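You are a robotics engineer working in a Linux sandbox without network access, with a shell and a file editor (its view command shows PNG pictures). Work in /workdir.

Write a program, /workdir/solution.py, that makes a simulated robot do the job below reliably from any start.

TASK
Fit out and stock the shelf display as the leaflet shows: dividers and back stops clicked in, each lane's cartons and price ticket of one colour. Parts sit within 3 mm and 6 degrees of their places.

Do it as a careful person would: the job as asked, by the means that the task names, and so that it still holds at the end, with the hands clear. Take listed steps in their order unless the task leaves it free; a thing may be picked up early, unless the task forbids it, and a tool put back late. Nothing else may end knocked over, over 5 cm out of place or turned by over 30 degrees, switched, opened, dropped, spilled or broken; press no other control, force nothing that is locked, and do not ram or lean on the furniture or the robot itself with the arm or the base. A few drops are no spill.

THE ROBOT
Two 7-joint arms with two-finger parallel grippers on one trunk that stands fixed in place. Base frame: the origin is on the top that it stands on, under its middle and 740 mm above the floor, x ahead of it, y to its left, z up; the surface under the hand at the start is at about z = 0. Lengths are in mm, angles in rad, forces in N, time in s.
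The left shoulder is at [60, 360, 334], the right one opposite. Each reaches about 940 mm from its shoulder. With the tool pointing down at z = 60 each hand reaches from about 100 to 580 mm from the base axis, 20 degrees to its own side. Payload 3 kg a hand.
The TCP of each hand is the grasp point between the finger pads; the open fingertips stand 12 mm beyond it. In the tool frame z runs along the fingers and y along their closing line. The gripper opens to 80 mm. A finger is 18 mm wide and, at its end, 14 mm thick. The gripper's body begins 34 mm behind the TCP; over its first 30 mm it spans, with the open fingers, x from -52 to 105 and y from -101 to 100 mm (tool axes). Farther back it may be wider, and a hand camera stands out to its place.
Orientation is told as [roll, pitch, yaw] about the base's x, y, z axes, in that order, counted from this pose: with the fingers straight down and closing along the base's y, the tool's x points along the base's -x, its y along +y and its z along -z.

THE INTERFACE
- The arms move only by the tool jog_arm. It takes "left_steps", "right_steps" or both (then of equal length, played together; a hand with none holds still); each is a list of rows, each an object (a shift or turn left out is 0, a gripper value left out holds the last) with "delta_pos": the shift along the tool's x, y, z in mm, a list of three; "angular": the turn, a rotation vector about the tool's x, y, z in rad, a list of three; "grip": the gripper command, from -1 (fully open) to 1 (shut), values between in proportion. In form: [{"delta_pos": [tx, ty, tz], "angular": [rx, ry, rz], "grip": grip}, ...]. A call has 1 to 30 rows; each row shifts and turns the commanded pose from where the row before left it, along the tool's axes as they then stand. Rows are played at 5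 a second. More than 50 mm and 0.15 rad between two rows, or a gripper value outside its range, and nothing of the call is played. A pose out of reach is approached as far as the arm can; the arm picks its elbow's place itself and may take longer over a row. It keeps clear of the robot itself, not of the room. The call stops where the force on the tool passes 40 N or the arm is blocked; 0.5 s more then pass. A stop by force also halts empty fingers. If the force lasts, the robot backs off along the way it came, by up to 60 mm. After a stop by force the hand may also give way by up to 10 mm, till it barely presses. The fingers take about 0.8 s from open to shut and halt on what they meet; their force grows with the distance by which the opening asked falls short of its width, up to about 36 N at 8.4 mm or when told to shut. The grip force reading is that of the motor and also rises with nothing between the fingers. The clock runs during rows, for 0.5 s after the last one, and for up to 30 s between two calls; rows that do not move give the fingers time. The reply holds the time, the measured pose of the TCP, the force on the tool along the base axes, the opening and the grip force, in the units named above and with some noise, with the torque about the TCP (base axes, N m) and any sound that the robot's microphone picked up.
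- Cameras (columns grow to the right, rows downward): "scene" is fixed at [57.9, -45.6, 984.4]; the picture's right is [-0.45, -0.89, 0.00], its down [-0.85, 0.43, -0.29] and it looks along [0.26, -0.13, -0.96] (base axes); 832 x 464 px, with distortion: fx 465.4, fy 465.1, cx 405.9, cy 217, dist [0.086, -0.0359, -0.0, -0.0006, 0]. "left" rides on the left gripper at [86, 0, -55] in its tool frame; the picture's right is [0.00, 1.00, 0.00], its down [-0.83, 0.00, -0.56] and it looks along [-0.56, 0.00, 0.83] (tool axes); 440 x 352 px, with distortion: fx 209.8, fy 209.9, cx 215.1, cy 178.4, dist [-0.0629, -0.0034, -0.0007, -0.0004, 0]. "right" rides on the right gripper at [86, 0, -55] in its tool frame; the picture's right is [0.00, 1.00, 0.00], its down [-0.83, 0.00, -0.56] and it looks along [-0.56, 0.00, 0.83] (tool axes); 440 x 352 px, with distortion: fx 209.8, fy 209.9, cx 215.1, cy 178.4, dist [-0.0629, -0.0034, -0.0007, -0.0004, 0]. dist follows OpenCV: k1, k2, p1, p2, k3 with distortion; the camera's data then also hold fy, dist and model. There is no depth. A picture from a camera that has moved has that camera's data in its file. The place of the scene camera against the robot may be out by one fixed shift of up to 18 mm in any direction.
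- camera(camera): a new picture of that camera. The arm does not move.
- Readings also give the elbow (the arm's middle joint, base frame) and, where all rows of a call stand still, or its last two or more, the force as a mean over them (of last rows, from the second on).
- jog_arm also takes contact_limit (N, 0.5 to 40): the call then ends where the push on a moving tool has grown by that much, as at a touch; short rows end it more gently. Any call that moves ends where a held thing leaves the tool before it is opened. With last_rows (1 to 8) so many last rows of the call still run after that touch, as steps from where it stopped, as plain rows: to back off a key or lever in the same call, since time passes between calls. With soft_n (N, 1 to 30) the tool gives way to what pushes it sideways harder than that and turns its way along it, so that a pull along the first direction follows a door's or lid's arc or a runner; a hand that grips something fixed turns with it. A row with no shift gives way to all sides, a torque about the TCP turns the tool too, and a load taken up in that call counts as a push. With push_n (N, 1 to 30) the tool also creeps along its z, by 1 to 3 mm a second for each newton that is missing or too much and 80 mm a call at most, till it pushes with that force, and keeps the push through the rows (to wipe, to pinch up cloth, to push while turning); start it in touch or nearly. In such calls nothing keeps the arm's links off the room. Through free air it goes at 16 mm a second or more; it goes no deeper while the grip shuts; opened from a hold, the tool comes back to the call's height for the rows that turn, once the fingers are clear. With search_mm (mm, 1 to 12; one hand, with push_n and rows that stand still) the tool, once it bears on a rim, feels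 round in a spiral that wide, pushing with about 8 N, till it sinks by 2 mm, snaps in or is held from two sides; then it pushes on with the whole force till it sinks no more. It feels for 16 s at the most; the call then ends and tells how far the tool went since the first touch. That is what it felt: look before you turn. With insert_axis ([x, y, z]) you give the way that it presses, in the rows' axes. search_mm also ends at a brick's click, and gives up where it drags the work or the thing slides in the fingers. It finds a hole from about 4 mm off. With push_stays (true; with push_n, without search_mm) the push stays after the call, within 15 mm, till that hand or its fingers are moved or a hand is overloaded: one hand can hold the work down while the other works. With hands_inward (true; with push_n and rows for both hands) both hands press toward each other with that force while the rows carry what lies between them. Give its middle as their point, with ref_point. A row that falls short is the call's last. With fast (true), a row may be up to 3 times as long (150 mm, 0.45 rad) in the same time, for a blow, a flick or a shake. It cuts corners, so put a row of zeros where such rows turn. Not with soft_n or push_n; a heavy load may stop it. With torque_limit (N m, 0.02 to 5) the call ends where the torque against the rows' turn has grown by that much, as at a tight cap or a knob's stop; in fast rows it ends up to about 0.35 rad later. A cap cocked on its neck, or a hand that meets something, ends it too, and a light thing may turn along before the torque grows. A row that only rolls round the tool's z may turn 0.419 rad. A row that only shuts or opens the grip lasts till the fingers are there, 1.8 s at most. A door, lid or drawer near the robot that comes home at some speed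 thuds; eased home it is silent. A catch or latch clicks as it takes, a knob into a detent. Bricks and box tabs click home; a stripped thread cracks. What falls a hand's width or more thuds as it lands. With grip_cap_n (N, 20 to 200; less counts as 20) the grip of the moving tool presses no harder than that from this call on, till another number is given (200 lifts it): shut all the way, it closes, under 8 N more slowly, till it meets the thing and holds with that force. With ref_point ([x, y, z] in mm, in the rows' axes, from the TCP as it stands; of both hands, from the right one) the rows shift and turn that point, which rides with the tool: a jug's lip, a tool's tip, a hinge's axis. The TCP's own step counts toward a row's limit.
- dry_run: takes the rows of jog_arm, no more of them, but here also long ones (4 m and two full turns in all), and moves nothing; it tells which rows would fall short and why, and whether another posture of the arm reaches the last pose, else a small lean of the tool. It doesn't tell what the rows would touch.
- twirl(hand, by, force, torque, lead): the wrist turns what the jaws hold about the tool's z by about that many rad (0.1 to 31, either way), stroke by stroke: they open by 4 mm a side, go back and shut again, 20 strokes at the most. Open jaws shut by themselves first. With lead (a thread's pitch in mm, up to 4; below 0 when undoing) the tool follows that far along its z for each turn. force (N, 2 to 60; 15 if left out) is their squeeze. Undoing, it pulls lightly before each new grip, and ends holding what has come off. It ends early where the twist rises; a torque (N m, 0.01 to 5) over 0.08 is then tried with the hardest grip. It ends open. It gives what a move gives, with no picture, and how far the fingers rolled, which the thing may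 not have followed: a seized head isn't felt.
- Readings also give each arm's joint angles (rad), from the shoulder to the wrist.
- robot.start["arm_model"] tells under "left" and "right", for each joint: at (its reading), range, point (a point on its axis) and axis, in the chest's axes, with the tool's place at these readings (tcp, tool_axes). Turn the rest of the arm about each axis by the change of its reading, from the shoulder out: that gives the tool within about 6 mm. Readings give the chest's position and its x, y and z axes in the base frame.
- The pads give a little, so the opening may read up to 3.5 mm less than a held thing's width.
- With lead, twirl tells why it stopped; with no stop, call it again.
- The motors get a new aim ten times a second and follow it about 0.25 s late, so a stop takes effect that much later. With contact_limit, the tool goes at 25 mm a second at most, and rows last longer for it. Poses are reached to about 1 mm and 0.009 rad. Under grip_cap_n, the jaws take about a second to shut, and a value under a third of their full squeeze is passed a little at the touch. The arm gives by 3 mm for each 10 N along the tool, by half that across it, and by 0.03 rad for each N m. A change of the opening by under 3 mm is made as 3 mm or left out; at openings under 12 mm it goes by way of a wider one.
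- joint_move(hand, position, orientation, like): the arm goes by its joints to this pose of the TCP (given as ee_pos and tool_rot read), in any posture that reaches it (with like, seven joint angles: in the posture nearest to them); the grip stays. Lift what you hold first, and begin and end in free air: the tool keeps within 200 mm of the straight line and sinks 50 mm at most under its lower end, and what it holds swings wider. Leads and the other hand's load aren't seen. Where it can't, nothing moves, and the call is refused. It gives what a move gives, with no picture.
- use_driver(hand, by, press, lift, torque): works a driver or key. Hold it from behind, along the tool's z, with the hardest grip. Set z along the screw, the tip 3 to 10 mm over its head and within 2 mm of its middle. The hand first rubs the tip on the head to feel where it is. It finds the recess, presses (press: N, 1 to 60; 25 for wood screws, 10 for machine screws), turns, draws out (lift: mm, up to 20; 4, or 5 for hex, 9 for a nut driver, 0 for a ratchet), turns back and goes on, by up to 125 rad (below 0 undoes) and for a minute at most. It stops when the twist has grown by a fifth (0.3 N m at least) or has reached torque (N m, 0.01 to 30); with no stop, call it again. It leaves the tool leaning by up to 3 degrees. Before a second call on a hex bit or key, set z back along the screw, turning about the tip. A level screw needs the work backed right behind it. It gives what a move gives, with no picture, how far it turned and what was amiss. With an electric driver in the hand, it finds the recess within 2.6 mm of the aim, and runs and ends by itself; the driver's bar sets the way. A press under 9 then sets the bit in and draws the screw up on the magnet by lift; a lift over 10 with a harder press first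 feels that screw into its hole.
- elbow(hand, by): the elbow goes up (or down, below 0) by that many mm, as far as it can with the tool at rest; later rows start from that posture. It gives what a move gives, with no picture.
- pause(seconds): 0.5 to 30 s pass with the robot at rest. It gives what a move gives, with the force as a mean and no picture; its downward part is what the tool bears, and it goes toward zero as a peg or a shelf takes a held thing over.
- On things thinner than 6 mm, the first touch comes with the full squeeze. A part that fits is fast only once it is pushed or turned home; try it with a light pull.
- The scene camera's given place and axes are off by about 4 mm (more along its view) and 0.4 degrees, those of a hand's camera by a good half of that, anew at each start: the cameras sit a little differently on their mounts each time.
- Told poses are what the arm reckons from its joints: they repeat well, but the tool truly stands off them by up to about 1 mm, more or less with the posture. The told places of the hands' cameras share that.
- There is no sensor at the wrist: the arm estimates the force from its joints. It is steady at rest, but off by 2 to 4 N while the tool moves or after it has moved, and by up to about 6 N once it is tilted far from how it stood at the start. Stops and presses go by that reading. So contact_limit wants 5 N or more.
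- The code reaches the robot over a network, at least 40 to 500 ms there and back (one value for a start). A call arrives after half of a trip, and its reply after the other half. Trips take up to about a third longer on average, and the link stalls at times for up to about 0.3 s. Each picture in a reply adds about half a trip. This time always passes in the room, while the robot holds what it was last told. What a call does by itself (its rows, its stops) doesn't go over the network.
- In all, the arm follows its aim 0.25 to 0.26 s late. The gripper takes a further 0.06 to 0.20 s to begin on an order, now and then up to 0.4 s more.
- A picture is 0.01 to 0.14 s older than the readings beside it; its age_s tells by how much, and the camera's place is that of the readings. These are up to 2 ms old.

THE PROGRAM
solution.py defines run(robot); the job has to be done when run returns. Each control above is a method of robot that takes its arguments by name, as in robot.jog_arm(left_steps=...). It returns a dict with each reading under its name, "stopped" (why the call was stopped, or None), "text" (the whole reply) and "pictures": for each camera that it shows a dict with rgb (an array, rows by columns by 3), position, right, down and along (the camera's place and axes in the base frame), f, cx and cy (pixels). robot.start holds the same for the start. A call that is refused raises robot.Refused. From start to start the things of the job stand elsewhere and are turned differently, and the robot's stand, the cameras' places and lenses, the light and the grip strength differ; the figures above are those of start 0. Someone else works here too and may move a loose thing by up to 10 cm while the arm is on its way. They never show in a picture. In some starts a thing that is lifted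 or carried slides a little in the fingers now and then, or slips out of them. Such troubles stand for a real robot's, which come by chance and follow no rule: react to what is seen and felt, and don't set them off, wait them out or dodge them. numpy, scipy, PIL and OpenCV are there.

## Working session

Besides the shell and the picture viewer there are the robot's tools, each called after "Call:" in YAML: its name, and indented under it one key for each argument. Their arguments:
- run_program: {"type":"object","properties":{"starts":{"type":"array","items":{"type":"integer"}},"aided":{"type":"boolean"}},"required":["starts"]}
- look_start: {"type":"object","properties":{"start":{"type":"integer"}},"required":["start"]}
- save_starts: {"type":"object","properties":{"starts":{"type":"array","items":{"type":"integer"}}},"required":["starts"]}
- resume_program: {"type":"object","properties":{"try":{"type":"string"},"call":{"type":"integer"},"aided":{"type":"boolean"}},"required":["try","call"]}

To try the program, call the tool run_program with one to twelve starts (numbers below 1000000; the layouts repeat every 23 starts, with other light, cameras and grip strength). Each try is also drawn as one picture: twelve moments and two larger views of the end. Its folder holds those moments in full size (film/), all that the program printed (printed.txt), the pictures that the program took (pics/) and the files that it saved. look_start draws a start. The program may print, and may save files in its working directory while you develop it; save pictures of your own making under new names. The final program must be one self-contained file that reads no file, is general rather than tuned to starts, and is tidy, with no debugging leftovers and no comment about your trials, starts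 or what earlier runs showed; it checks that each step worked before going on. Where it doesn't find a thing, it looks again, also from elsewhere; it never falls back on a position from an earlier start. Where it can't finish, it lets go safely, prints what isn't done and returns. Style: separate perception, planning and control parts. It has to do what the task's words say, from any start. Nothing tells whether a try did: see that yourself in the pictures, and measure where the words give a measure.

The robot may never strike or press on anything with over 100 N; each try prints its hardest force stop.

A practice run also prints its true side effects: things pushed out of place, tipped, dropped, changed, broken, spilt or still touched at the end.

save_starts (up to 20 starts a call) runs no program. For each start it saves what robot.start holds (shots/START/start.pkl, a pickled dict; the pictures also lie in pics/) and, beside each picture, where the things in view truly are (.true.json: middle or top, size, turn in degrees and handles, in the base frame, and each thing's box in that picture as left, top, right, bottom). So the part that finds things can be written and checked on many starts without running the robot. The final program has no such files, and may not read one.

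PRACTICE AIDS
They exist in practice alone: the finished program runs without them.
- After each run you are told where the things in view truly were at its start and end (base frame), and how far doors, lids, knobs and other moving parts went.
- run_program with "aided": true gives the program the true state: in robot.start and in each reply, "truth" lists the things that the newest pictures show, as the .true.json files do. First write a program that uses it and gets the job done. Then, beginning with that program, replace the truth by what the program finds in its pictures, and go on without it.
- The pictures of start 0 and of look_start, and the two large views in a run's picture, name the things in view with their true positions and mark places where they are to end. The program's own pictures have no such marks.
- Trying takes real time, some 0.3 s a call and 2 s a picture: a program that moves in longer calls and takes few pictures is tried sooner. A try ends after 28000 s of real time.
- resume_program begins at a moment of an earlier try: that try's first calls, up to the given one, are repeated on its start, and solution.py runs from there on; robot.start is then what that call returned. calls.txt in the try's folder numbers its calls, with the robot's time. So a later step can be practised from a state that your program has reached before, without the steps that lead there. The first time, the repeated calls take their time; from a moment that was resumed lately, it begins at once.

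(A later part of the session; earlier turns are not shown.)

```bash
cd /workdir && sed -i "s/t=None,ev/t=99,ev/" dev/touch.py; python3 dev/touch.py 25 28 31 32 | cut -c1-220
```

```text
divider seat 183 -0.5:12 0:44 0.5:28 1:35 1.5:34 2:3 4.5:1 6.5:1 7:1 7.5:5 8:5 8.5:6 9:5 9.5:1 10:1 24:1
    025/15:98 9.5 S10h[-1.9,-2.6,1.3] P18[-1.3,-2.4,-0.0]!
    025/19:50 0.9 P10[-0.7,0.8,0.8] P18[-0.6,0.7,0.7] P28[-0.9,0.7,0.6]
    025/19:114 9.1 S10h[-1.1,-0.6,0.9] P18[-0.6,-0.5,-0.5]!
    025/8:94 8.3 S10h[0.1,-0.7,0.2]!
    028/0:80 7.7 S10h[0.5,-0.5,-0.1]!
    028/0:111 7.9 S10h[0.1,-0.4,0.2]!
    028/1:112 8.4 S10h[0.4,-0.4,0.1]!
    028/1:143 7.7 S10h[-0.0,-0.0,-0.4]!
    028/10:73 8.8 S10h[0.3,0.9,1.5] P18[0.2,0.3,1.4] P28[0.3,-0.2,0.3]!
    028/13:135 8.5 S10h[0.8,1.5,0.1]!
    028/14:113 7.8 S10h[0.0,-0.7,0.1]!
    028/14:145 8.1 S10h[0.1,-1.2,0.1]!
    028/16:149 0.5 
    028/16:223 -0.1 
    028/16:266 0.8 
    028/16:341 -0.1 
    028/16:390 -0.2 
    028/16:428 0.3 
    028/16:473 -0.2 
    028/16:510 99 S10[-0.3,-0.5,12.0] S18[-0.3,-0.5,12.0] S28[-0.3,-0.5,12.0]
    028/16:523 0.3 
    028/16:568 0.1 
    028/16:618 0.5 
    028/2:114 1.0 S10h[-0.0,-0.8,1.1] P18[0.5,-1.0,-0.4]!
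    031/12:82 8.4 S10h[0.0,-0.2,0.6]!
    031/15:139 8.1 S10h[-2.4,0.4,1.0] P18[-0.7,0.0,-0.2]!
    031/15:213 8.3 S10h[0.3,-1.4,0.4]!
    031/19:50 0.9 P10[-0.4,1.0,0.4] P18[-0.6,1.2,0.4] P28[-1.1,1.1,0.4]
    031/19:114 8.1 S10h[-0.4,-0.1,-0.1]!
    031/20:187 8.6 S10h[-0.6,0.2,0.6]!
    031/5:138 4.7 P10[-0.2,-0.8,4.8] P18[-0.2,-0.8,4.7] P28[-0.8,-0.8,4.7]
    031/7:139 7.7 S10h[0.3,-0.8,1.3] P18[0.0,-0.3,0.0]!
    032/12:421 7.7 S10h[0.0,3.0,2.2]!
    032/15:101 9.8 S10h[-0.7,-2.3,4.1] P18[0.2,-2.0,4.0] P28[0.7,-1.9,4.0]
    032/15:146 8.8 S10h[-0.9,-0.3,-0.0]!
    032/19:50 0.9 P10[-0.8,0.6,0.4] P18[-1.0,0.9,0.2] P28[-1.4,0.9,0.3]
    032/20:421 1.6 P10[0.0,1.5,1.5] P18[0.0,1.5,1.4] P28[-0.1,1.6,1.3]
    032/21:76 8.8 S10h[0.6,-0.9,0.6]!
    032/21:108 9.2 S10h[0.0,-0.1,0.5]!
back stop seat 117 -0.5:2 0:3 0.5:11 1:24 1.5:35 2:23 2.5:5 3:3 3.5:3 4:2 4.5:3 5:1 5.5:1 9.5:1
    025/11:205 4.1 S10h[-3.0,-0.6,0.8] P18[-1.6,-0.5,-0.9]!
    025/12:245 9.6 S10[0.3,0.0,7.2] S18[-1.6,-1.6,5.9] S28[-3.2,-0.5,4.8]
    025/12:276 1.0 S10[0.9,0.1,0.0] S18[-0.1,0.2,-0.5] S28[2.0,1.3,-1.0]
    025/12:291 -0.7 
    025/19:285 -0.4 
    025/22:270 4.0 S10h[-1.0,-1.5,1.3] P18[0.6,-0.6,-0.1]!
    028/14:245 3.6 S10[-1.0,-1.0,2.7] P18[-0.2,-0.1,1.7]!
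    028/3:236 5.6 S10[-0.1,-1.1,0.4] P18[0.3,-1.5,0.0] P28[0.7,0.2,-0.8]!
    031/16:221 4.5 S10h[1.5,-0.4,1.3] P18[0.5,-0.6,-0.2]!
    032/12:216 3.7 S10[-2.8,-2.2,1.8] P18[-2.7,-2.9,1.6] P28[-2.7,-3.4,1.5]
    032/12:321 5.1 
    032/12:331 4.4 
    032/12:341 4.3 
    032/12:351 3.7 
fence seat 107 -1:9 -0.5:12 -0:31 0.5:24 1:7 1.5:1 2:1 5:1 7.5:2 8:2 8.5:2 10:1 11:1 12:1 13.5:1 24:11
ticket seat 109 -3:8 -1.5:2 -1:3 -0.5:19 -0:41 0.5:10 1:2 1.5:1 3:1 4.5:2 5:2 5.5:1 6:3 6.5:1 8.5:1 24:12
header seat 31 -0.5:4 -0:14 0.5:6 17.5:1 18:2 18.5:2 19:1 19.5:1
```

```bash
cd /workdir && dev/tx.sh 32 19 26 60 | grep -v locate | cut -c1-170;  dev/tx.sh 32 20 398 440 | grep -v locate| cut -c1-170; dev/tx.sh 32 15 92 120 | grep -v locate| cut -c1-170
```

```text
 26 36.2 SURVEYED ('blue', 'orange', 'green') 20 [304.3 -141.1 0 -90 0.]
 26 36.2 CARRY divider [199 214.5 8 -108.8 0.] -> [304.3 -42.1 7 -90 0.] seat cost 2.8
 take right c1.2 w7 o21.0 tip[0 28 33.] lean15 n2 h140 q[0.9 0.3 0.4 2 0.2 0.8 1.4]
 leave right c0.7 w7 o21.0 tip[0 28 33.] lean15 n2 h140 q[0.5 -0.1 0.3 2.5 0.3 1 0.6]
 37 87.5 shut 6.8 34.9 [-2.7 -1.3 0.2] 
 44 98.5 held [0.1 0.4 0.1 -0.1 -0 0.2] [0.63, 0.63, 0.53, 0.38] | true [-0.5 -0.8 0.6] dyaw 0 tilt 0/0
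 44 98.5 base [-0.8 0.8 0 0 0 0.1] m0.70 n1128
 46 105.3 held [0.1 0 0.2 0.1 -0.1 -0.] [0.81, 0.82, 0.72, 0.66] | true [-0.7 -0.1 0.] dyaw -0 tilt 0/0
 46 105.3 base [-0.2 0.3 -0.1 0 0 -0.1] m0.80 n828
 50 109.6 ins [-0.1 0.1 12.] [-3.4 -1 -1.9] 
 51 111.8 ins [-0.6 0.1 0.9] [-3 -2.2 1.3] row 8 (right hand): touch 
 52 114.4 ins [-0.8 0.6 0.4] [-2.8 -2.5 8.3] {'push_n': 10} 
 53 116.9 ins [-1 0.9 0.2] [-7 -3.2 17.3] {'push_n': 18} 
 54 119.5 ins [-1.4 0.9 0.3] [-8.4 -6.8 26.3] {'push_n': 28} 
 58 124.0 review divider* [305.3 -41.1] [-1 0.2 0 0 0 -0.] m0.92 n100 t0.0 v1 | true [-0.4 -0.9 1.] dyaw -0 tilt 1/0
 60 128.5 CARRY divider [184.2 171 8 -108.8 0.] -> [305.4 -107.1 7 -89.9 0.] seat cost 1.9
 take right c0.5 w7 o21.0 tip[0 9 31.] lean0 n2 h140 q[1 0.2 0.4 2.2 -0.1 0.8 -1.4]
 leave right c1.4 w7 o21.0 tip[0 9 31.] lean0 n2 h140 q[0.7 -0.4 0.1 2.8 0 0.7 -2.4]
 406 780.4 shut 7.0 24.1 [0.4 0 -1.3] 
 415 794.4 held [-0.5 0.1 -0.1 -0 -0.5 0.] [0.86, 0.89, 0.88, 0.81] 
 415 794.4 base [0.1 1.1 0.3 0 0 0.] m0.80 n1367
 418 805.5 held [-0.2 0.1 0 0 -0.2 0.] [0.93, 0.94, 0.89, 0.76] | true [-0.4 0.7 0.1] dyaw 0 tilt 1/0
 418 805.5 base [-0.6 0.4 0.1 0 0 -0.1] m0.80 n903
 421 808.7 ins [0.1 -0.3 11.3] [-0.7 3.2 -3.9] 
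 422 810.9 ins [-0.1 1.5 1.6] [0.2 0.2 -2.4] row 8 (right hand): touch 
 423 813.5 ins [0 1.5 1.5] [2.6 0.8 9.8] {'push_n': 10} 
 424 816.1 ins [0 1.5 1.4] [2.7 2.6 19.] {'push_n': 18} 
 425 818.7 ins [-0.1 1.6 1.3] [3 4.1 27.3] {'push_n': 28} 
 425 818.7 SETBACK the divider did not go home
 427 825.4 RELEAVE [232.6 -433.1 7 171.4 0.] right c3.2 w7 o21.0 tip[0 27 33.] lean41 n3 h140 q[-1.2 -0.4 0.3 2.8 0.6 1.3 0.4]
 435 835.4 held [0.2 -0 0.2 0 0.3 -0.] [0.94, 0.95, 0.88, 0.7] | true [-0.2 -0.2 1.4] dyaw -0 tilt 1/1
 435 835.4 base [0.6 -0.8 -0.2 0 0 -0.] m0.77 n1277
 438 844.4 held [0.2 0 0.1 0 0.2 0.] [0.96, 0.96, 0.86, 0.7] | true [0 0.1 0.4] dyaw -0 tilt 1/0
 438 844.4 base [-0.1 0.4 0.3 0 0 -0.] m0.79 n909
 96 192.2 held [-0.2 0.2 0 0.1 0 0.2] [0.9, 0.9, 0.81, 0.29] | true [0.3 0.3 0.8] dyaw 0 tilt 0/0
 96 192.2 base [0.6 -0.4 -0.7 0 0 -0.1] m0.73 n1021
 98 199.6 held [0 -0 0.2 0.1 0.1 0.] [0.83, 0.82, 0.68, 0.27] | true [0.6 0.6 0.4] dyaw 0 tilt 0/0
 98 199.6 base [0.5 -0.4 -0.3 0 0 0.1] m0.71 n634
 101 202.6 ins [0.7 -0.6 11.] [1.2 0.8 -0.5] 
 102 204.0 ins [0.7 -0.4 9.8] [0.9 0.8 0.7] row 4 (left hand): touch 
 103 208.7 ins [-0.7 -2.3 4.1] [0.7 0.9 0.3] {'push_n': 10, 'search_mm': 3} row 10 (left hand): it sank and bears again, or is held from two sides; the commanded pose is 
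 104 211.3 ins [0.2 -2 4.] [-3 6.8 17.3] {'push_n': 18} 
 105 213.8 ins [0.7 -1.9 4.] [-5.9 11.4 27.3] {'push_n': 28} 
 105 213.8 SETBACK the divider did not go home
 107 219.0 RELEAVE [368.2 -240 7 -90.1 0.] left c0.5 w7 o21.0 tip[-0 9 31.] lean0 n2 h140 q[0.9 0.5 0.3 1.7 -0.1 1 -2.]
 109 219.8 held [-0.8 -0 -1.1 0.1 -1.1 0.] [0.83, 0.89, 0.66, 0.28] | true [0.2 0.8 0.7] dyaw -0 tilt 4/1
 109 219.8 base [-0.3 0.7 -0.7 0 0 -0.] m0.71 n1005
 111 227.2 held [0.2 -0 0 0 -0.6 0.] [0.78, 0.82, 0.76, 0.28] | true [0.7 -0.1 0.6] dyaw 0 tilt 3/1
 111 227.2 base [0.1 -0.5 -0.4 0 0 0.1] m0.73 n599
 114 230.1 ins [0.1 -0.5 11.8] [0.9 1 -0.9] 
 115 232.1 ins [-0.3 0 2.] [0.9 1.8 1.6] row 7 (left hand): touch 
 116 234.7 ins [0.1 0 1.6] [0.7 6.8 9.3] {'push_n': 10} 
 117 237.2 ins [0.4 -0.1 1.4] [-2.9 9.2 17.5] {'push_n': 18} 
 118 239.8 ins [-0.5 -0.7 0.5] [-7.2 18 29.] {'push_n': 28} ['heard: snap']
```

```bash
cd /workdir && wc -l src/*.py && cat src/k_handler.py
```

```text
   213 src/a_geometry.py
   144 src/b_robot.py
   324 src/c_edges.py
   210 src/d_models.py
   291 src/e_finding.py
   199 src/e_workplace.py
   214 src/e_zwatch.py
   153 src/f_motion.py
   249 src/g_grasps.py
   239 src/g_routes.py
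   197 src/g_tasks.py
   105 src/h_rig.py
   140 src/i_arms.py
   312 src/k_handler.py
   132 src/l_job.py
  3122 total


# =============================================================================
# CONTROL: taking, passing on and leaving parts
# =============================================================================

TOUCH = 8.0  # N
GENTLE_GRIP, FULL_GRIP = 20, 200
OVERSHOOT = 2.0  # of a finger that opens from a hold
LONGEST_SLIDE = 24.0  # by which a part may sit higher in the fingers than it seems to


class Handler:
    """Handles the parts, looking before each step and checking after it."""

    def __init__(self, arms, watch):
        self.arms, self.watch, self.rig, self.place = arms, watch, arms.rig, arms.place
        self.way_down = {}
        self.alarms = 0

    def perform(self, carry):
        (self.drag if carry.slide else self.carry if carry.take.grasp.width else self.rake)(carry)

    def carry(self, carry):
        part, take = carry.source.part, carry.take
        self._grip(carry.source, take, functools.partial(self._locate, part))
        held = inverse(self.rig.tool(take.hand)) @ part.pose
        if self.rig.opening(take.hand) < take.grasp.width + 2.5:
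            held = squared(held, take.grasp)
        self.arms.take_hold(Hold(part, take.hand, held, take.grasp, carry.target))
        self.place.parts.remove(part)
        part.moves += 1
        self._lift()
        if carry.handover:
            self._pass_on(carry.handover, carry.leave)
        self.leave(carry.target, carry.leave)

    def drag(self, carry):
        """Slides a board over the bench."""
        def locate(views, doubt):
            return self._locate_board(board, views[-1], doubt) @ carry.source.on_board

        hand, board = carry.take.hand, carry.source.board
        self._grip(carry.source, carry.take, locate)
        grip = inverse(carry.slide[0]) @ self.rig.aim[hand]
        self.rig.jog(hand, *[where @ grip for where in carry.slide[1:]], step=3)
        self.rig.jog(hand, self.rig.corrected(hand, carry.slide[-1] @ grip), step=2)
        self.rig.jog(hand, rest=3, soft_n=3)
        self.place.move(board, self.rig.tool(hand) @ inverse(grip))
        self.rig.set_fingers(hand, carry.leave.opening)
        self.way_down[hand] = carry.leave.tools
        self.withdraw()
        self._locate_board(board, self.arms.look(hand), 8.0)

    def rake(self, carry):
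        """Draws a part over the bench with the shut fingers bearing on it."""
        part, hand, tools = carry.source.part, carry.take.hand, carry.take.tools
        shift = carry.target.where[:3, 3] - carry.source.where[:3, 3]
        part.moves += 1
        self._arrive(carry.take)
        tools = moved_along(tools, self._locate(part, [self.arms.look(hand)], 5.0) @ carry.take.grasp.tool)
        self.rig.set_fingers(hand, 0)
        self._come_down(hand, tools[:-1] + [shifted(tools[-1], 6 * Z)], carry.source)
        self.rig.jog(hand, shifted(tools[-1], -6 * Z), step=2, contact_limit=TOUCH)
        bearing = shifted(self.rig.aim[hand], -2 * Z)
        if self.rig.jog(hand, bearing, shifted(bearing, shift), step=4, contact_limit=3 * TOUCH):
            self.way_down[hand] = carry.leave.tools
        part.pose = shifted(part.pose, (self.rig.tool(hand) - bearing)[:3, 3] * (1, 1, 0))
        self.withdraw()
        self.rig.set_fingers(hand, FULL_OPENING)
        self._locate(part, [self.arms.look(hand)], 8.0)

    def leave(self, station, access):
        """Puts the held part down, or into its socket or clip."""
        hold, hand = self.arms.hold, access.hand
        hold.tries += 1
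        self._arrive(access)
        where = self._look_to_leave(station, 6.0)
        if np.any(np.array(apart(where @ inverse(hold.pose), access.tools[-1])) > (3.0, 0.04)):
            raise Setback(f"the {hold.part.name} needs another way down")
        tools = moved_along(access.tools, where @ inverse(hold.pose))
        upper, lower = cut_at_hover(tools, hand_boxes(hold.grasp.span) + hold.boxes(), self.place.things(), 6.5)
        self._come_down(hand, upper, station)
        where = self._look_to_leave(station, 2.5)
        tools = moved_along(upper[-1:] + lower, where @ inverse(hold.pose))
        if not self._insert(tools, station):
            self._check_reach(hand, station)
            hold.misses += 1
            hold.part.mishaps[hand, hold.grasp] += 1
            raise Setback(f"the {hold.part.name} did not go home")
        opening = max(access.opening, self.rig.opening(hand) + 3.3)
        if hold.part.kind is CARTON:
            self._rise_clear(hand, opening)
        self.rig.set_fingers(hand, opening)
        self.arms.hold = None
        self.place.note(hold.part, shifted(where, (station.where[2, 3] - where[2, 3]) * Z), station.seat)
        self.withdraw(upper[-1][2, 3])
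        self._check_left(hold.part, self.arms.look(hand))
        self.withdraw()
        self.alarms = 0

    def let_go(self):
        """Lowers the held part till it touches something, and lets go of it."""
        hold, start = self.arms.hold, self.rig.aim[self.arms.hold.hand]
        self.way_down[hold.hand] = [start]
        self.rig.jog(hold.hand, shifted(start, -self.arms.load().corners()[..., 2].min() * Z), step=5, contact_limit=TOUCH)
        self.rig.set_fingers(hold.hand, hold.grasp.span + 2 * TAKING_PLAY)
        self.arms.drop_hold("had to be let go")

    def withdraw(self, height=np.inf):
        """Takes each hand back up the way it came, at first straight up; it stays below `height` if that is given."""
        for hand, tools in list(self.way_down.items()):
            here = self.rig.aim[hand]
            above = [tool for tool in tools[::-1] if here[2, 3] + 2 < tool[2, 3] <= height + 0.1]
            if above:
                first = shifted(here, min(above[0][2, 3] - here[2, 3], 25) * Z)
                self.rig.jog(hand, first, step=5, contact_limit=25)
                self.rig.jog(hand, *above)
            if height == np.inf:
                del self.way_down[hand]

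    def _arrive(self, access):
        hand = access.hand
        self.arms.park(other_hand(hand))
        effort = np.linalg.norm((access.joints - self.rig.joints(hand)) * JOINT_SWEEP, axis=1) / 4000
        self.arms.go(hand, access.joints[np.argmin(access.costs + effort)])

    def _check_reach(self, hand, station):
        if self.rig.is_cramped:
            self.place.out_of_reach.append((hand, station.where[:3, 3]))
            raise Setback(f"the {hand} arm is too cramped to get down with the {station.part.name}")

    def _rise_clear(self, hand, opening):
        """The fingers overshoot as they open, so between two cartons they first rise just clear of their tops."""
        cartons = Boxes.joined(part.boxes() for part in self.place.parts if part.kind is CARTON)
        fingers = finger_boxes(opening + 2 * OVERSHOOT)
        tools = [shifted(self.rig.aim[hand], rise * Z) for rise in range(13)]
        clear = next((tool for tool in tools if fingers.at(tool).gap(cartons) > 2.4), tools[0])
        if clear is not tools[0]:
            self.rig.jog(hand, clear, step=3)

    def _come_down(self, hand, tools, station):
        self.way_down[hand] = tools
        if not self.rig.jog(hand, *tools[1:], step=5, contact_limit=1.5 * TOUCH):
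            self._check_reach(hand, station)
            raise Setback(f"the {hand} hand was stopped on its way down", self.rig.tool(hand)[:3, 3])

    def _lower(self, hand, tools):
        """Follows the poses in short stages that make up for the arm's lag; tells whether nothing was touched."""
        return all(self.rig.jog(hand, self.rig.corrected(hand, tool), step=4, contact_limit=TOUCH)
                   for tool in spaced(tools, 14))

    def _locate(self, part, views, doubt):
        """A part's pose by all these pictures, if the newest still shows it there."""
        if self.watch.locate(part, views[-1:], doubt).is_below(0.28):
            raise Setback(f"the {part.name} is not seen where it was", part.middle())
        part.pose = self.watch.locate(part, views, doubt).pose
        return part.pose

    def _locate_board(self, board, view, doubt):
        where = self.watch.locate_board(board, [view], doubt)
        if where is None:
            raise Setback(f"the {board.name} is not seen where it was", self.place.boards[board][:3, 3])
        return where

    def _check_surroundings(self, view, where):
        """Asks for a new look if something near the work has moved, but not over and over for the same step."""
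        spots = self.watch.surprises(view, where[:3, 3]) if self.alarms < 2 else []
        if spots:
            self.alarms += 1
            raise Setback("something has moved", spots[0])

    def _grip(self, station, access, locate):
        """Goes down to a thing, locating it on the way, and shuts the fingers on it."""
        def look_for_goal(doubt, leeway):
            views.append(self.arms.look(hand))
            tool = locate(views, doubt) @ access.grasp.tool
            self._check_surroundings(views[-1], station.where)
            if np.any(np.array(apart(tool, access.tools[-1])) > leeway):
                raise Setback(f"the {part.name} needs another grasp")
            return tool

        hand, part, views = access.hand, station.part, []
        self.rig.set_fingers(hand, access.opening, grip_cap_n=GENTLE_GRIP if part.kind in (CARTON, TICKET) else FULL_GRIP)
        part.mishaps[hand, access.grasp] += 1
        self._arrive(access)
        goal = look_for_goal(5.0, (4.0, 0.08))
        upper, lower = cut_at_hover(moved_along(access.tools, goal), hand_boxes(access.opening), self.place.things(), 8.5)
        self._come_down(hand, upper, station)
        goal = look_for_goal(3.0, (6.0, 0.12))
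        self._lower(hand, moved_along(upper[-1:] + lower, goal))
        reached = apart(self.rig.tool(hand), goal)[0] < 3.5
        if reached:
            self.rig.set_fingers(hand, 0)
        else:
            self._check_reach(hand, station)
        if not (reached and self.arms.is_gripping(hand, access.grasp)):
            self.rig.set_fingers(hand, access.opening)
            raise Setback(f"the fingers missed the {part.name}", part.middle())
        part.mishaps[hand, access.grasp] -= 1

    def _lift(self):
        hold = self.arms.hold
        free = self.rig.jog(hold.hand, shifted(self.rig.aim[hold.hand], 12 * Z), step=3, contact_limit=2 * TOUCH)
        self.arms.check_hold()
        if not free:
            self.rig.set_fingers(hold.hand, hold.grasp.span + 2 * TAKING_PLAY)
            self.arms.hold = None
            self.place.note(hold.part, hold.part.pose)
            hold.part.mishaps[hold.hand, hold.grasp] += 1
            raise Setback(f"the {hold.part.name} does not come free", hold.part.middle())
        self.withdraw()
        self.arms.check_hold()

    def _pass_on(self, handover, access):
        hold, grasp = self.arms.hold, access.grasp
        giver, taker = hold.hand, access.hand
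        self.arms.go(giver, handover.giver)
        self.arms.check_hold()
        hold.pose = self.watch.locate_held(hold.part, hold.pose, self.rig.look(giver), 0.18)
        if handover_room(hold.true_grasp(), grasp) < 3:
            raise Setback(f"the {hold.part.name} cannot be passed on as it is held")
        self.rig.set_fingers(taker, grasp.width + 14, grip_cap_n=GENTLE_GRIP)
        self.arms.go(taker, handover.taker)
        stand_off = self.rig.aim[taker]
        where = self.rig.tool(giver) @ hold.pose
        for back in (STAND_OFF, 28):
            self.rig.jog(taker, backed(where @ grasp.tool, back), step=4, contact_limit=TOUCH)
            giving = hand_boxes(hold.grasp.width).at(self.rig.tool(giver))
            where = self.watch.locate_offered(hold.part, where, self.rig.look(taker), giving)
        reached = self._lower(taker, [backed(where @ grasp.tool, back) for back in (28, 0)])
        if reached:
            self.rig.set_fingers(taker, 0, grip_cap_n=GENTLE_GRIP if hold.part.kind in (CARTON, TICKET) else FULL_GRIP)
        if not (reached and self.arms.is_gripping(taker, grasp)):
            self.rig.set_fingers(taker, grasp.width + 14)
            self.rig.jog(taker, stand_off, step=5)
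            hold.part.mishaps[giver, hold.grasp] += 1
            raise Setback(f"the {taker} hand missed the {hold.part.name}")
        self.rig.set_fingers(giver, hold.grasp.width + 14)
        held = squared(inverse(self.rig.tool(taker)) @ where, grasp)
        self.arms.take_hold(Hold(hold.part, taker, held, grasp, hold.target))
        self.rig.jog(giver, backed(self.rig.aim[giver], STAND_OFF), step=5, contact_limit=2 * TOUCH)
        self.arms.check_hold()

    def _look_to_leave(self, station, doubt):
        """Where a picture shows the held part's place; how the part is held is measured anew."""
        hold = self.arms.hold
        self.arms.check_hold()
        view = self.rig.look(hold.hand)
        hold.pose = self.watch.locate_held(hold.part, hold.pose, view, 0.08 if hold.misses else 0.18)
        view = view.without(self.arms.load().grown(1.0))
        where = self._locate_board(station.board, view, doubt) @ station.on_board if station.board else station.where
        self._check_surroundings(view, where)
        return where

    def _insert(self, tools, station):
        """Lowers the held part along the tool poses till it bears, and presses it home; tells whether it got there."""
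        hold, goal, rim, snaps = self.arms.hold, tools[-1], station.rim, self.rig.snaps
        hand, clicks = hold.hand, bool(station.seat) and hold.part.kind.clicks

        def height():
            return self.rig.tool(hand)[2, 3] - goal[2, 3]

        def is_down():
            return abs(height()) < (1.5 if hold.has_slid() else rim - 2.5)

        over = [shifted(goal, (rim + lift) * Z) for lift in (4.5, 1.5)]
        if self._lower(hand, [tool for tool in tools if tool[2, 3] > over[0][2, 3]] + over):
            self.rig.jog(hand, self.rig.corrected(hand, shifted(goal, -LONGEST_SLIDE * Z)), step=2, contact_limit=TOUCH)
        is_in = is_down()
        for force in (10, 18, 28) if clicks else (8, 10) if rim else ():
            if self.rig.snaps > snaps if clicks else is_in and height() < 1.3:
                break
            if height() < rim + 8:
                is_in |= self.rig.press(hand, force, search=not is_in) or is_down()
            if is_in and not clicks:  # feeling round leaves a part leaning in its slot
                straight = between(shifted(goal, height() * Z), self.rig.tool(hand), 0.25)
                self.rig.jog(hand, straight, step=2, contact_limit=TOUCH)
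        self.arms.check_hold()
        if clicks:
            return self.rig.snaps > snaps or is_in and abs(height()) < 0.7
        return is_in and (height() < 2.5 or hold.misses > 0) if rim else height() < 3.5

    def _check_left(self, part, view):
        """Makes sure that a part has stayed where it was put."""
        found = self.watch.review(part, [view])
        if found.is_below(0.22) or found.is_above(0.4) and has_strayed(part.kind, part.pose, found.pose, True):
            raise Setback(f"the {part.name} is not seen to stand as it was put", part.middle())


def squared(held, grasp):
    """A part's pose in the tool's frame once the pads have turned it square and centred it."""
    k = np.abs(held[1, :3]).argmax()
    sine = np.cross(held[:3, k] * np.sign(held[1, k]), Y)
    held = pose(turn=rot_of(unit(sine) * np.arcsin(np.linalg.norm(sine)))) @ held
    return shifted(held, -apply(held, grasp.tool[:3, 3])[1] * Y)


def moved_along(tools, goal):
    """The tool poses, all shifted and turned on the spot as the last one is to reach the goal."""
    shift, turn = goal[:3, 3] - tools[-1][:3, 3], goal[:3, :3] @ tools[-1][:3, :3].T
    return [pose(tool[:3, 3] + shift, turn @ tool[:3, :3]) for tool in tools]


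def cut_at_hover(tools, body, things, room):
    """A way down in two parts, cut where the body first comes within `room` of the things."""
    for k, ends in enumerate(zip(tools, tools[1:]), 1):
        chain = spaced(ends, 3)
        for hover, tool in zip(chain, chain[1:]):
            if body.at(tool).gap(things) < room:
                return tools[:k] + [hover], tools[k:]
    return tools, tools[-1:]
```

```bash
cd /workdir && cat src/h_rig.py src/l_job.py
```

```text
# =============================================================================
# CONTROL: the robot's calls
# =============================================================================

class Setback(Exception):
    """A step did not work out; the job goes on from what it knows, after a new look at `point` if that is given."""

    def __init__(self, what, point=None):
        super().__init__(what)
        self.point = point


class Rig:
    """The robot's controls in terms of poses, with its latest readings."""

    def __init__(self, robot):
        self.robot, self.reply = robot, robot.start
        self.aim = {hand: self.tool(hand) for hand in HANDS}
        self.told_mount = {hand: inverse(self.tool(hand)) @ View(robot.start["pictures"][hand]).camera
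                           for hand in HANDS}
        self.mount = dict(self.told_mount)
        self.snaps = 0
        self.is_cramped = False  # whether the last jog ended at the limits of the arm itself

    def _call(self, control, **arguments):
        reply = getattr(self.robot, control)(**arguments)
        self.snaps += sum(line.startswith("heard") and "snap" in line for line in reply.get("text", "").splitlines())
        return reply

    def joints(self, hand):
        return np.array(self.reply[hand + "_joint angles"], float)

    def tool(self, hand):
        turn = Rotation.from_euler("xyz", self.reply[hand + "_tool_rot"]).as_matrix() @ TOOL_DOWN
        return pose(self.reply[hand + "_ee_pos"], turn)

    def opening(self, hand):
        return float(self.reply[hand + "_finger_gap"])

    def force(self, hand):
        return np.array(self.reply[hand + "_force"], float)

    def view(self, hand, picture):
        view = View(picture, hand, self.opening(hand), {side: self.joints(side) for side in HANDS})
        view.tool = view.camera @ inverse(self.told_mount[hand])
        view.mount_at(self.mount[hand])
        return view

    def look(self, hand):
        return self.view(hand, self._call("camera", camera=hand)["pictures"][hand])

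    def hop(self, hand, joints):
        """A short move by the joints; tells whether the robot took it on."""
        tool = tool_pose(hand, joints)
        angles = Rotation.from_matrix(tool[:3, :3] @ TOOL_DOWN).as_euler("xyz")
        try:
            self.reply = self._call("joint_move", hand=hand, position=tool[:3, 3].tolist(),
                                    orientation=angles.tolist(), like=joints.tolist())
        except self.robot.Refused:
            return False
        self.aim[hand] = self.tool(hand) if self.reply["stopped"] else tool
        if self.reply["stopped"]:
            raise Setback(f"the {hand} arm was {self.reply['stopped']}", self.aim[hand][:3, 3])
        return True

    def jog(self, hand, *tools, step=10.0, rest=0, **limits):
        """Moves the tool along straight lines by `step` mm a row, and tells whether it got there."""
        chain = spaced([self.aim[hand], *tools], step)
        chain += chain[-1:] * rest
        for first in range(0, len(chain) - 1, 30):
            some = chain[first:first + 31]
            self.reply = self._call("jog_arm", **{hand + "_steps": rows_along(some)}, **limits)
            here, stopped = self.tool(hand), self.reply["stopped"] or ""
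            lag = 0 if stopped or "push_n" in limits else apart(here, some[-1])[0]
            self.is_cramped = ("robot's body" in stopped or lag > 8 and "contact_limit" in limits
                               or lag > 2 and any("out of reach" in key for key in self.reply))
            if "row's line" in stopped:
                self.aim[hand] = min(spaced(some, 0.2), key=lambda tool: apart(tool, here)[0])
            else:
                self.aim[hand] = here if stopped or self.is_cramped or "push_n" in limits else some[-1]
            if stopped or self.is_cramped:
                return False
        return True

    def press(self, hand, force, search):
        """Pushes straight down, feeling round for a hole if asked to; tells whether one was found."""
        feeling = {"search_mm": 3} if search else {}
        self.jog(hand, rest=10, push_n=force, insert_axis=(-self.aim[hand][2, :3]).tolist(), **feeling)
        return "held from two sides" in (self.reply["stopped"] or "")

    def corrected(self, hand, tool):
        """What to aim at to reach a tool pose, given by how much the arm now lags behind its aim."""
        aim, here = self.aim[hand], self.tool(hand)
        return pose(tool[:3, 3] + aim[:3, 3] - here[:3, 3], aim[:3, :3] @ here[:3, :3].T @ tool[:3, :3])

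    def set_fingers(self, hand, opening, **limits):
        command = float(np.clip(1 - 2 * opening / FULL_OPENING, -1, 1))
        self.reply = self._call("jog_arm", **{hand + "_steps": [{"grip": command}]}, **limits)


def rows_along(tools):
    changes = [inverse(a) @ b for a, b in zip(tools, tools[1:])]
    return [{"delta_pos": change[:3, 3].tolist(), "angular": rotvec_of(change[:3, :3]).tolist()} for change in changes]


# =============================================================================
# THE JOB
# =============================================================================

MOST_SETBACKS = 10  # for each of the leaflet's steps
MOST_DRAGS = 6
SWEEPS = np.linspace((950, 1080), (190, 310), 4).T  # where the cameras go, counted from the wall on the right


class Job:
    def __init__(self, robot):
        self.rig, self.place = Rig(robot), Workplace()
        self.arms, self.watch = Arms(self.rig, self.place), Watch(self.place)
        self.handler = Handler(self.arms, self.watch)
        self.drags = 0
        self.headings = itertools.cycle(np.add.outer((0.0, 0.7, -0.7), (0.0, 2.1, -2.1)))

    def run(self):
        self.survey()
        if self.place.missing():
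            print(f"Nothing is done, as this was not found: {', '.join(self.place.missing())}.")
        else:
            self.assemble()

    def survey(self):
        """Finds the kit, from more places if need be, and calibrates the cameras on it."""
        rig, place = self.rig, self.place
        views = [rig.view(hand, rig.robot.start["pictures"][hand]) for hand in HANDS]
        self._calibrate(views, {view.hand: rough_mount(view, rig.told_mount[view.hand]) for view in views}, [])
        place.note_walls(views)
        for hand in HANDS:
            self.arms.rise(hand, TALLEST + 50)
        for columns in SWEEPS:
            views += self.arms.sweep(place.right + columns)
            place.note_walls(views)
            place.read_survey(views)
            if place.marks():
                self._calibrate(views, rig.mount, place.marks())
                place.read_survey(views)
            if not place.missing() and not place.lost:
                break

    def _calibrate(self, views, mounts, marks):
        self.rig.mount = calibrate(views, mounts, marks, self.place.things() if marks else Boxes())
        for view in views:
            view.mount_at(self.rig.mount[view.hand])

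    def assemble(self):
        """Goes through the leaflet's steps, and once more through those that could not be done."""
        for _ in range(2):
            self.take_steps()
        if self.arms.hold:
            self.attempt(self.handler.let_go)
        for hand in HANDS:
            self.attempt(self.arms.park, hand)
        for seat in self.place.open_seats(SEATS):
            print(f"Not done: the {seat.kind.name} at {seat.pose[:2, 3]} on the base.")

    def take_steps(self):
        """Takes the earliest step that is not done, and looks whether what stands loose in the display is still right."""
        place, chances = self.place, [3] * len(STEPS)
        while due := [k for k, step in enumerate(STEPS) if chances[k] and place.open_seats(step)]:
            step = STEPS[due[0]]
            self.fill(step)
            chances[due[0]] = 0 if place.open_seats(step) else chances[due[0]] - 1
            if not step[0].kind.clicks:
                self.attempt(self.look_again, place.base[:3, 3])

    def fill(self, step):
        """Fills the seats of one step."""
        place, setbacks, may_drag, may_search = self.place, 0, True, True
        for _ in range(6 * len(step) + MOST_SETBACKS):
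            seats = place.open_seats(step)
            if self.arms.hold:
                way = way_to_leave(place, self.arms.hold) if self.arms.hold.tries < 10 else None
                done = self.attempt(self.handler.leave, *way) if way else self.attempt(self.handler.let_go)
            elif not seats or setbacks >= MOST_SETBACKS:
                return
            else:
                early = early_drag(place) if may_drag and self.drags < MOST_DRAGS else None
                carry = early or next_carry(place, seats) or freeing_drag(place, seats) or rescue(place, seats)
                if carry:
                    done = self.attempt(self.handler.perform, carry)
                elif may_search:
                    done = self.attempt(self.search, seats)
                else:
                    return
                self.drags += bool(early)
                may_drag, may_search = bool(early) or not done, bool(carry)
            setbacks += not done

    def attempt(self, action, *arguments):
        """Tries an action; after a setback the hands draw back and the cameras look again."""
        try:
            action(*arguments)
            return True
        except Setback as setback:
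            print(setback)
            point = setback.point
        for _ in range(3):
            try:
                self.arms.check_hold()
                self.handler.withdraw()
                if point is not None:
                    self.look_again(point)
                break
            except Setback as setback:
                print(setback)
                point = point if setback.point is None else setback.point
        return False

    def look_again(self, point):
        """Looks at a spot from three sides, new ones each time, and over the whole bench if a part is missing there."""
        views = self.arms.look_round(point, 290, next(self.headings))
        self.watch.update(views, point)
        if self.place.lost:
            self.watch.update(views + self.arms.sweep(self.place.right + SWEEPS[0]), point)

    def search(self, seats):
        """With no way to go on, looks from nearer and from other sides at the parts needed, and on the boards."""
        place = self.place
        needed = dict.fromkeys(place.lost + [part for seat in seats for part in place.candidates(seat)])
        points = [part.middle() for part in needed] + [where[:3, 3] for where in place.boards.values()]
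        for k, point in enumerate(points):
            if place.lost or k < len(needed):
                self.watch.update(self.arms.look_round(point, 230, (1.05, np.pi, -1.05)), point)


def run(robot):
    Job(robot).run()
```

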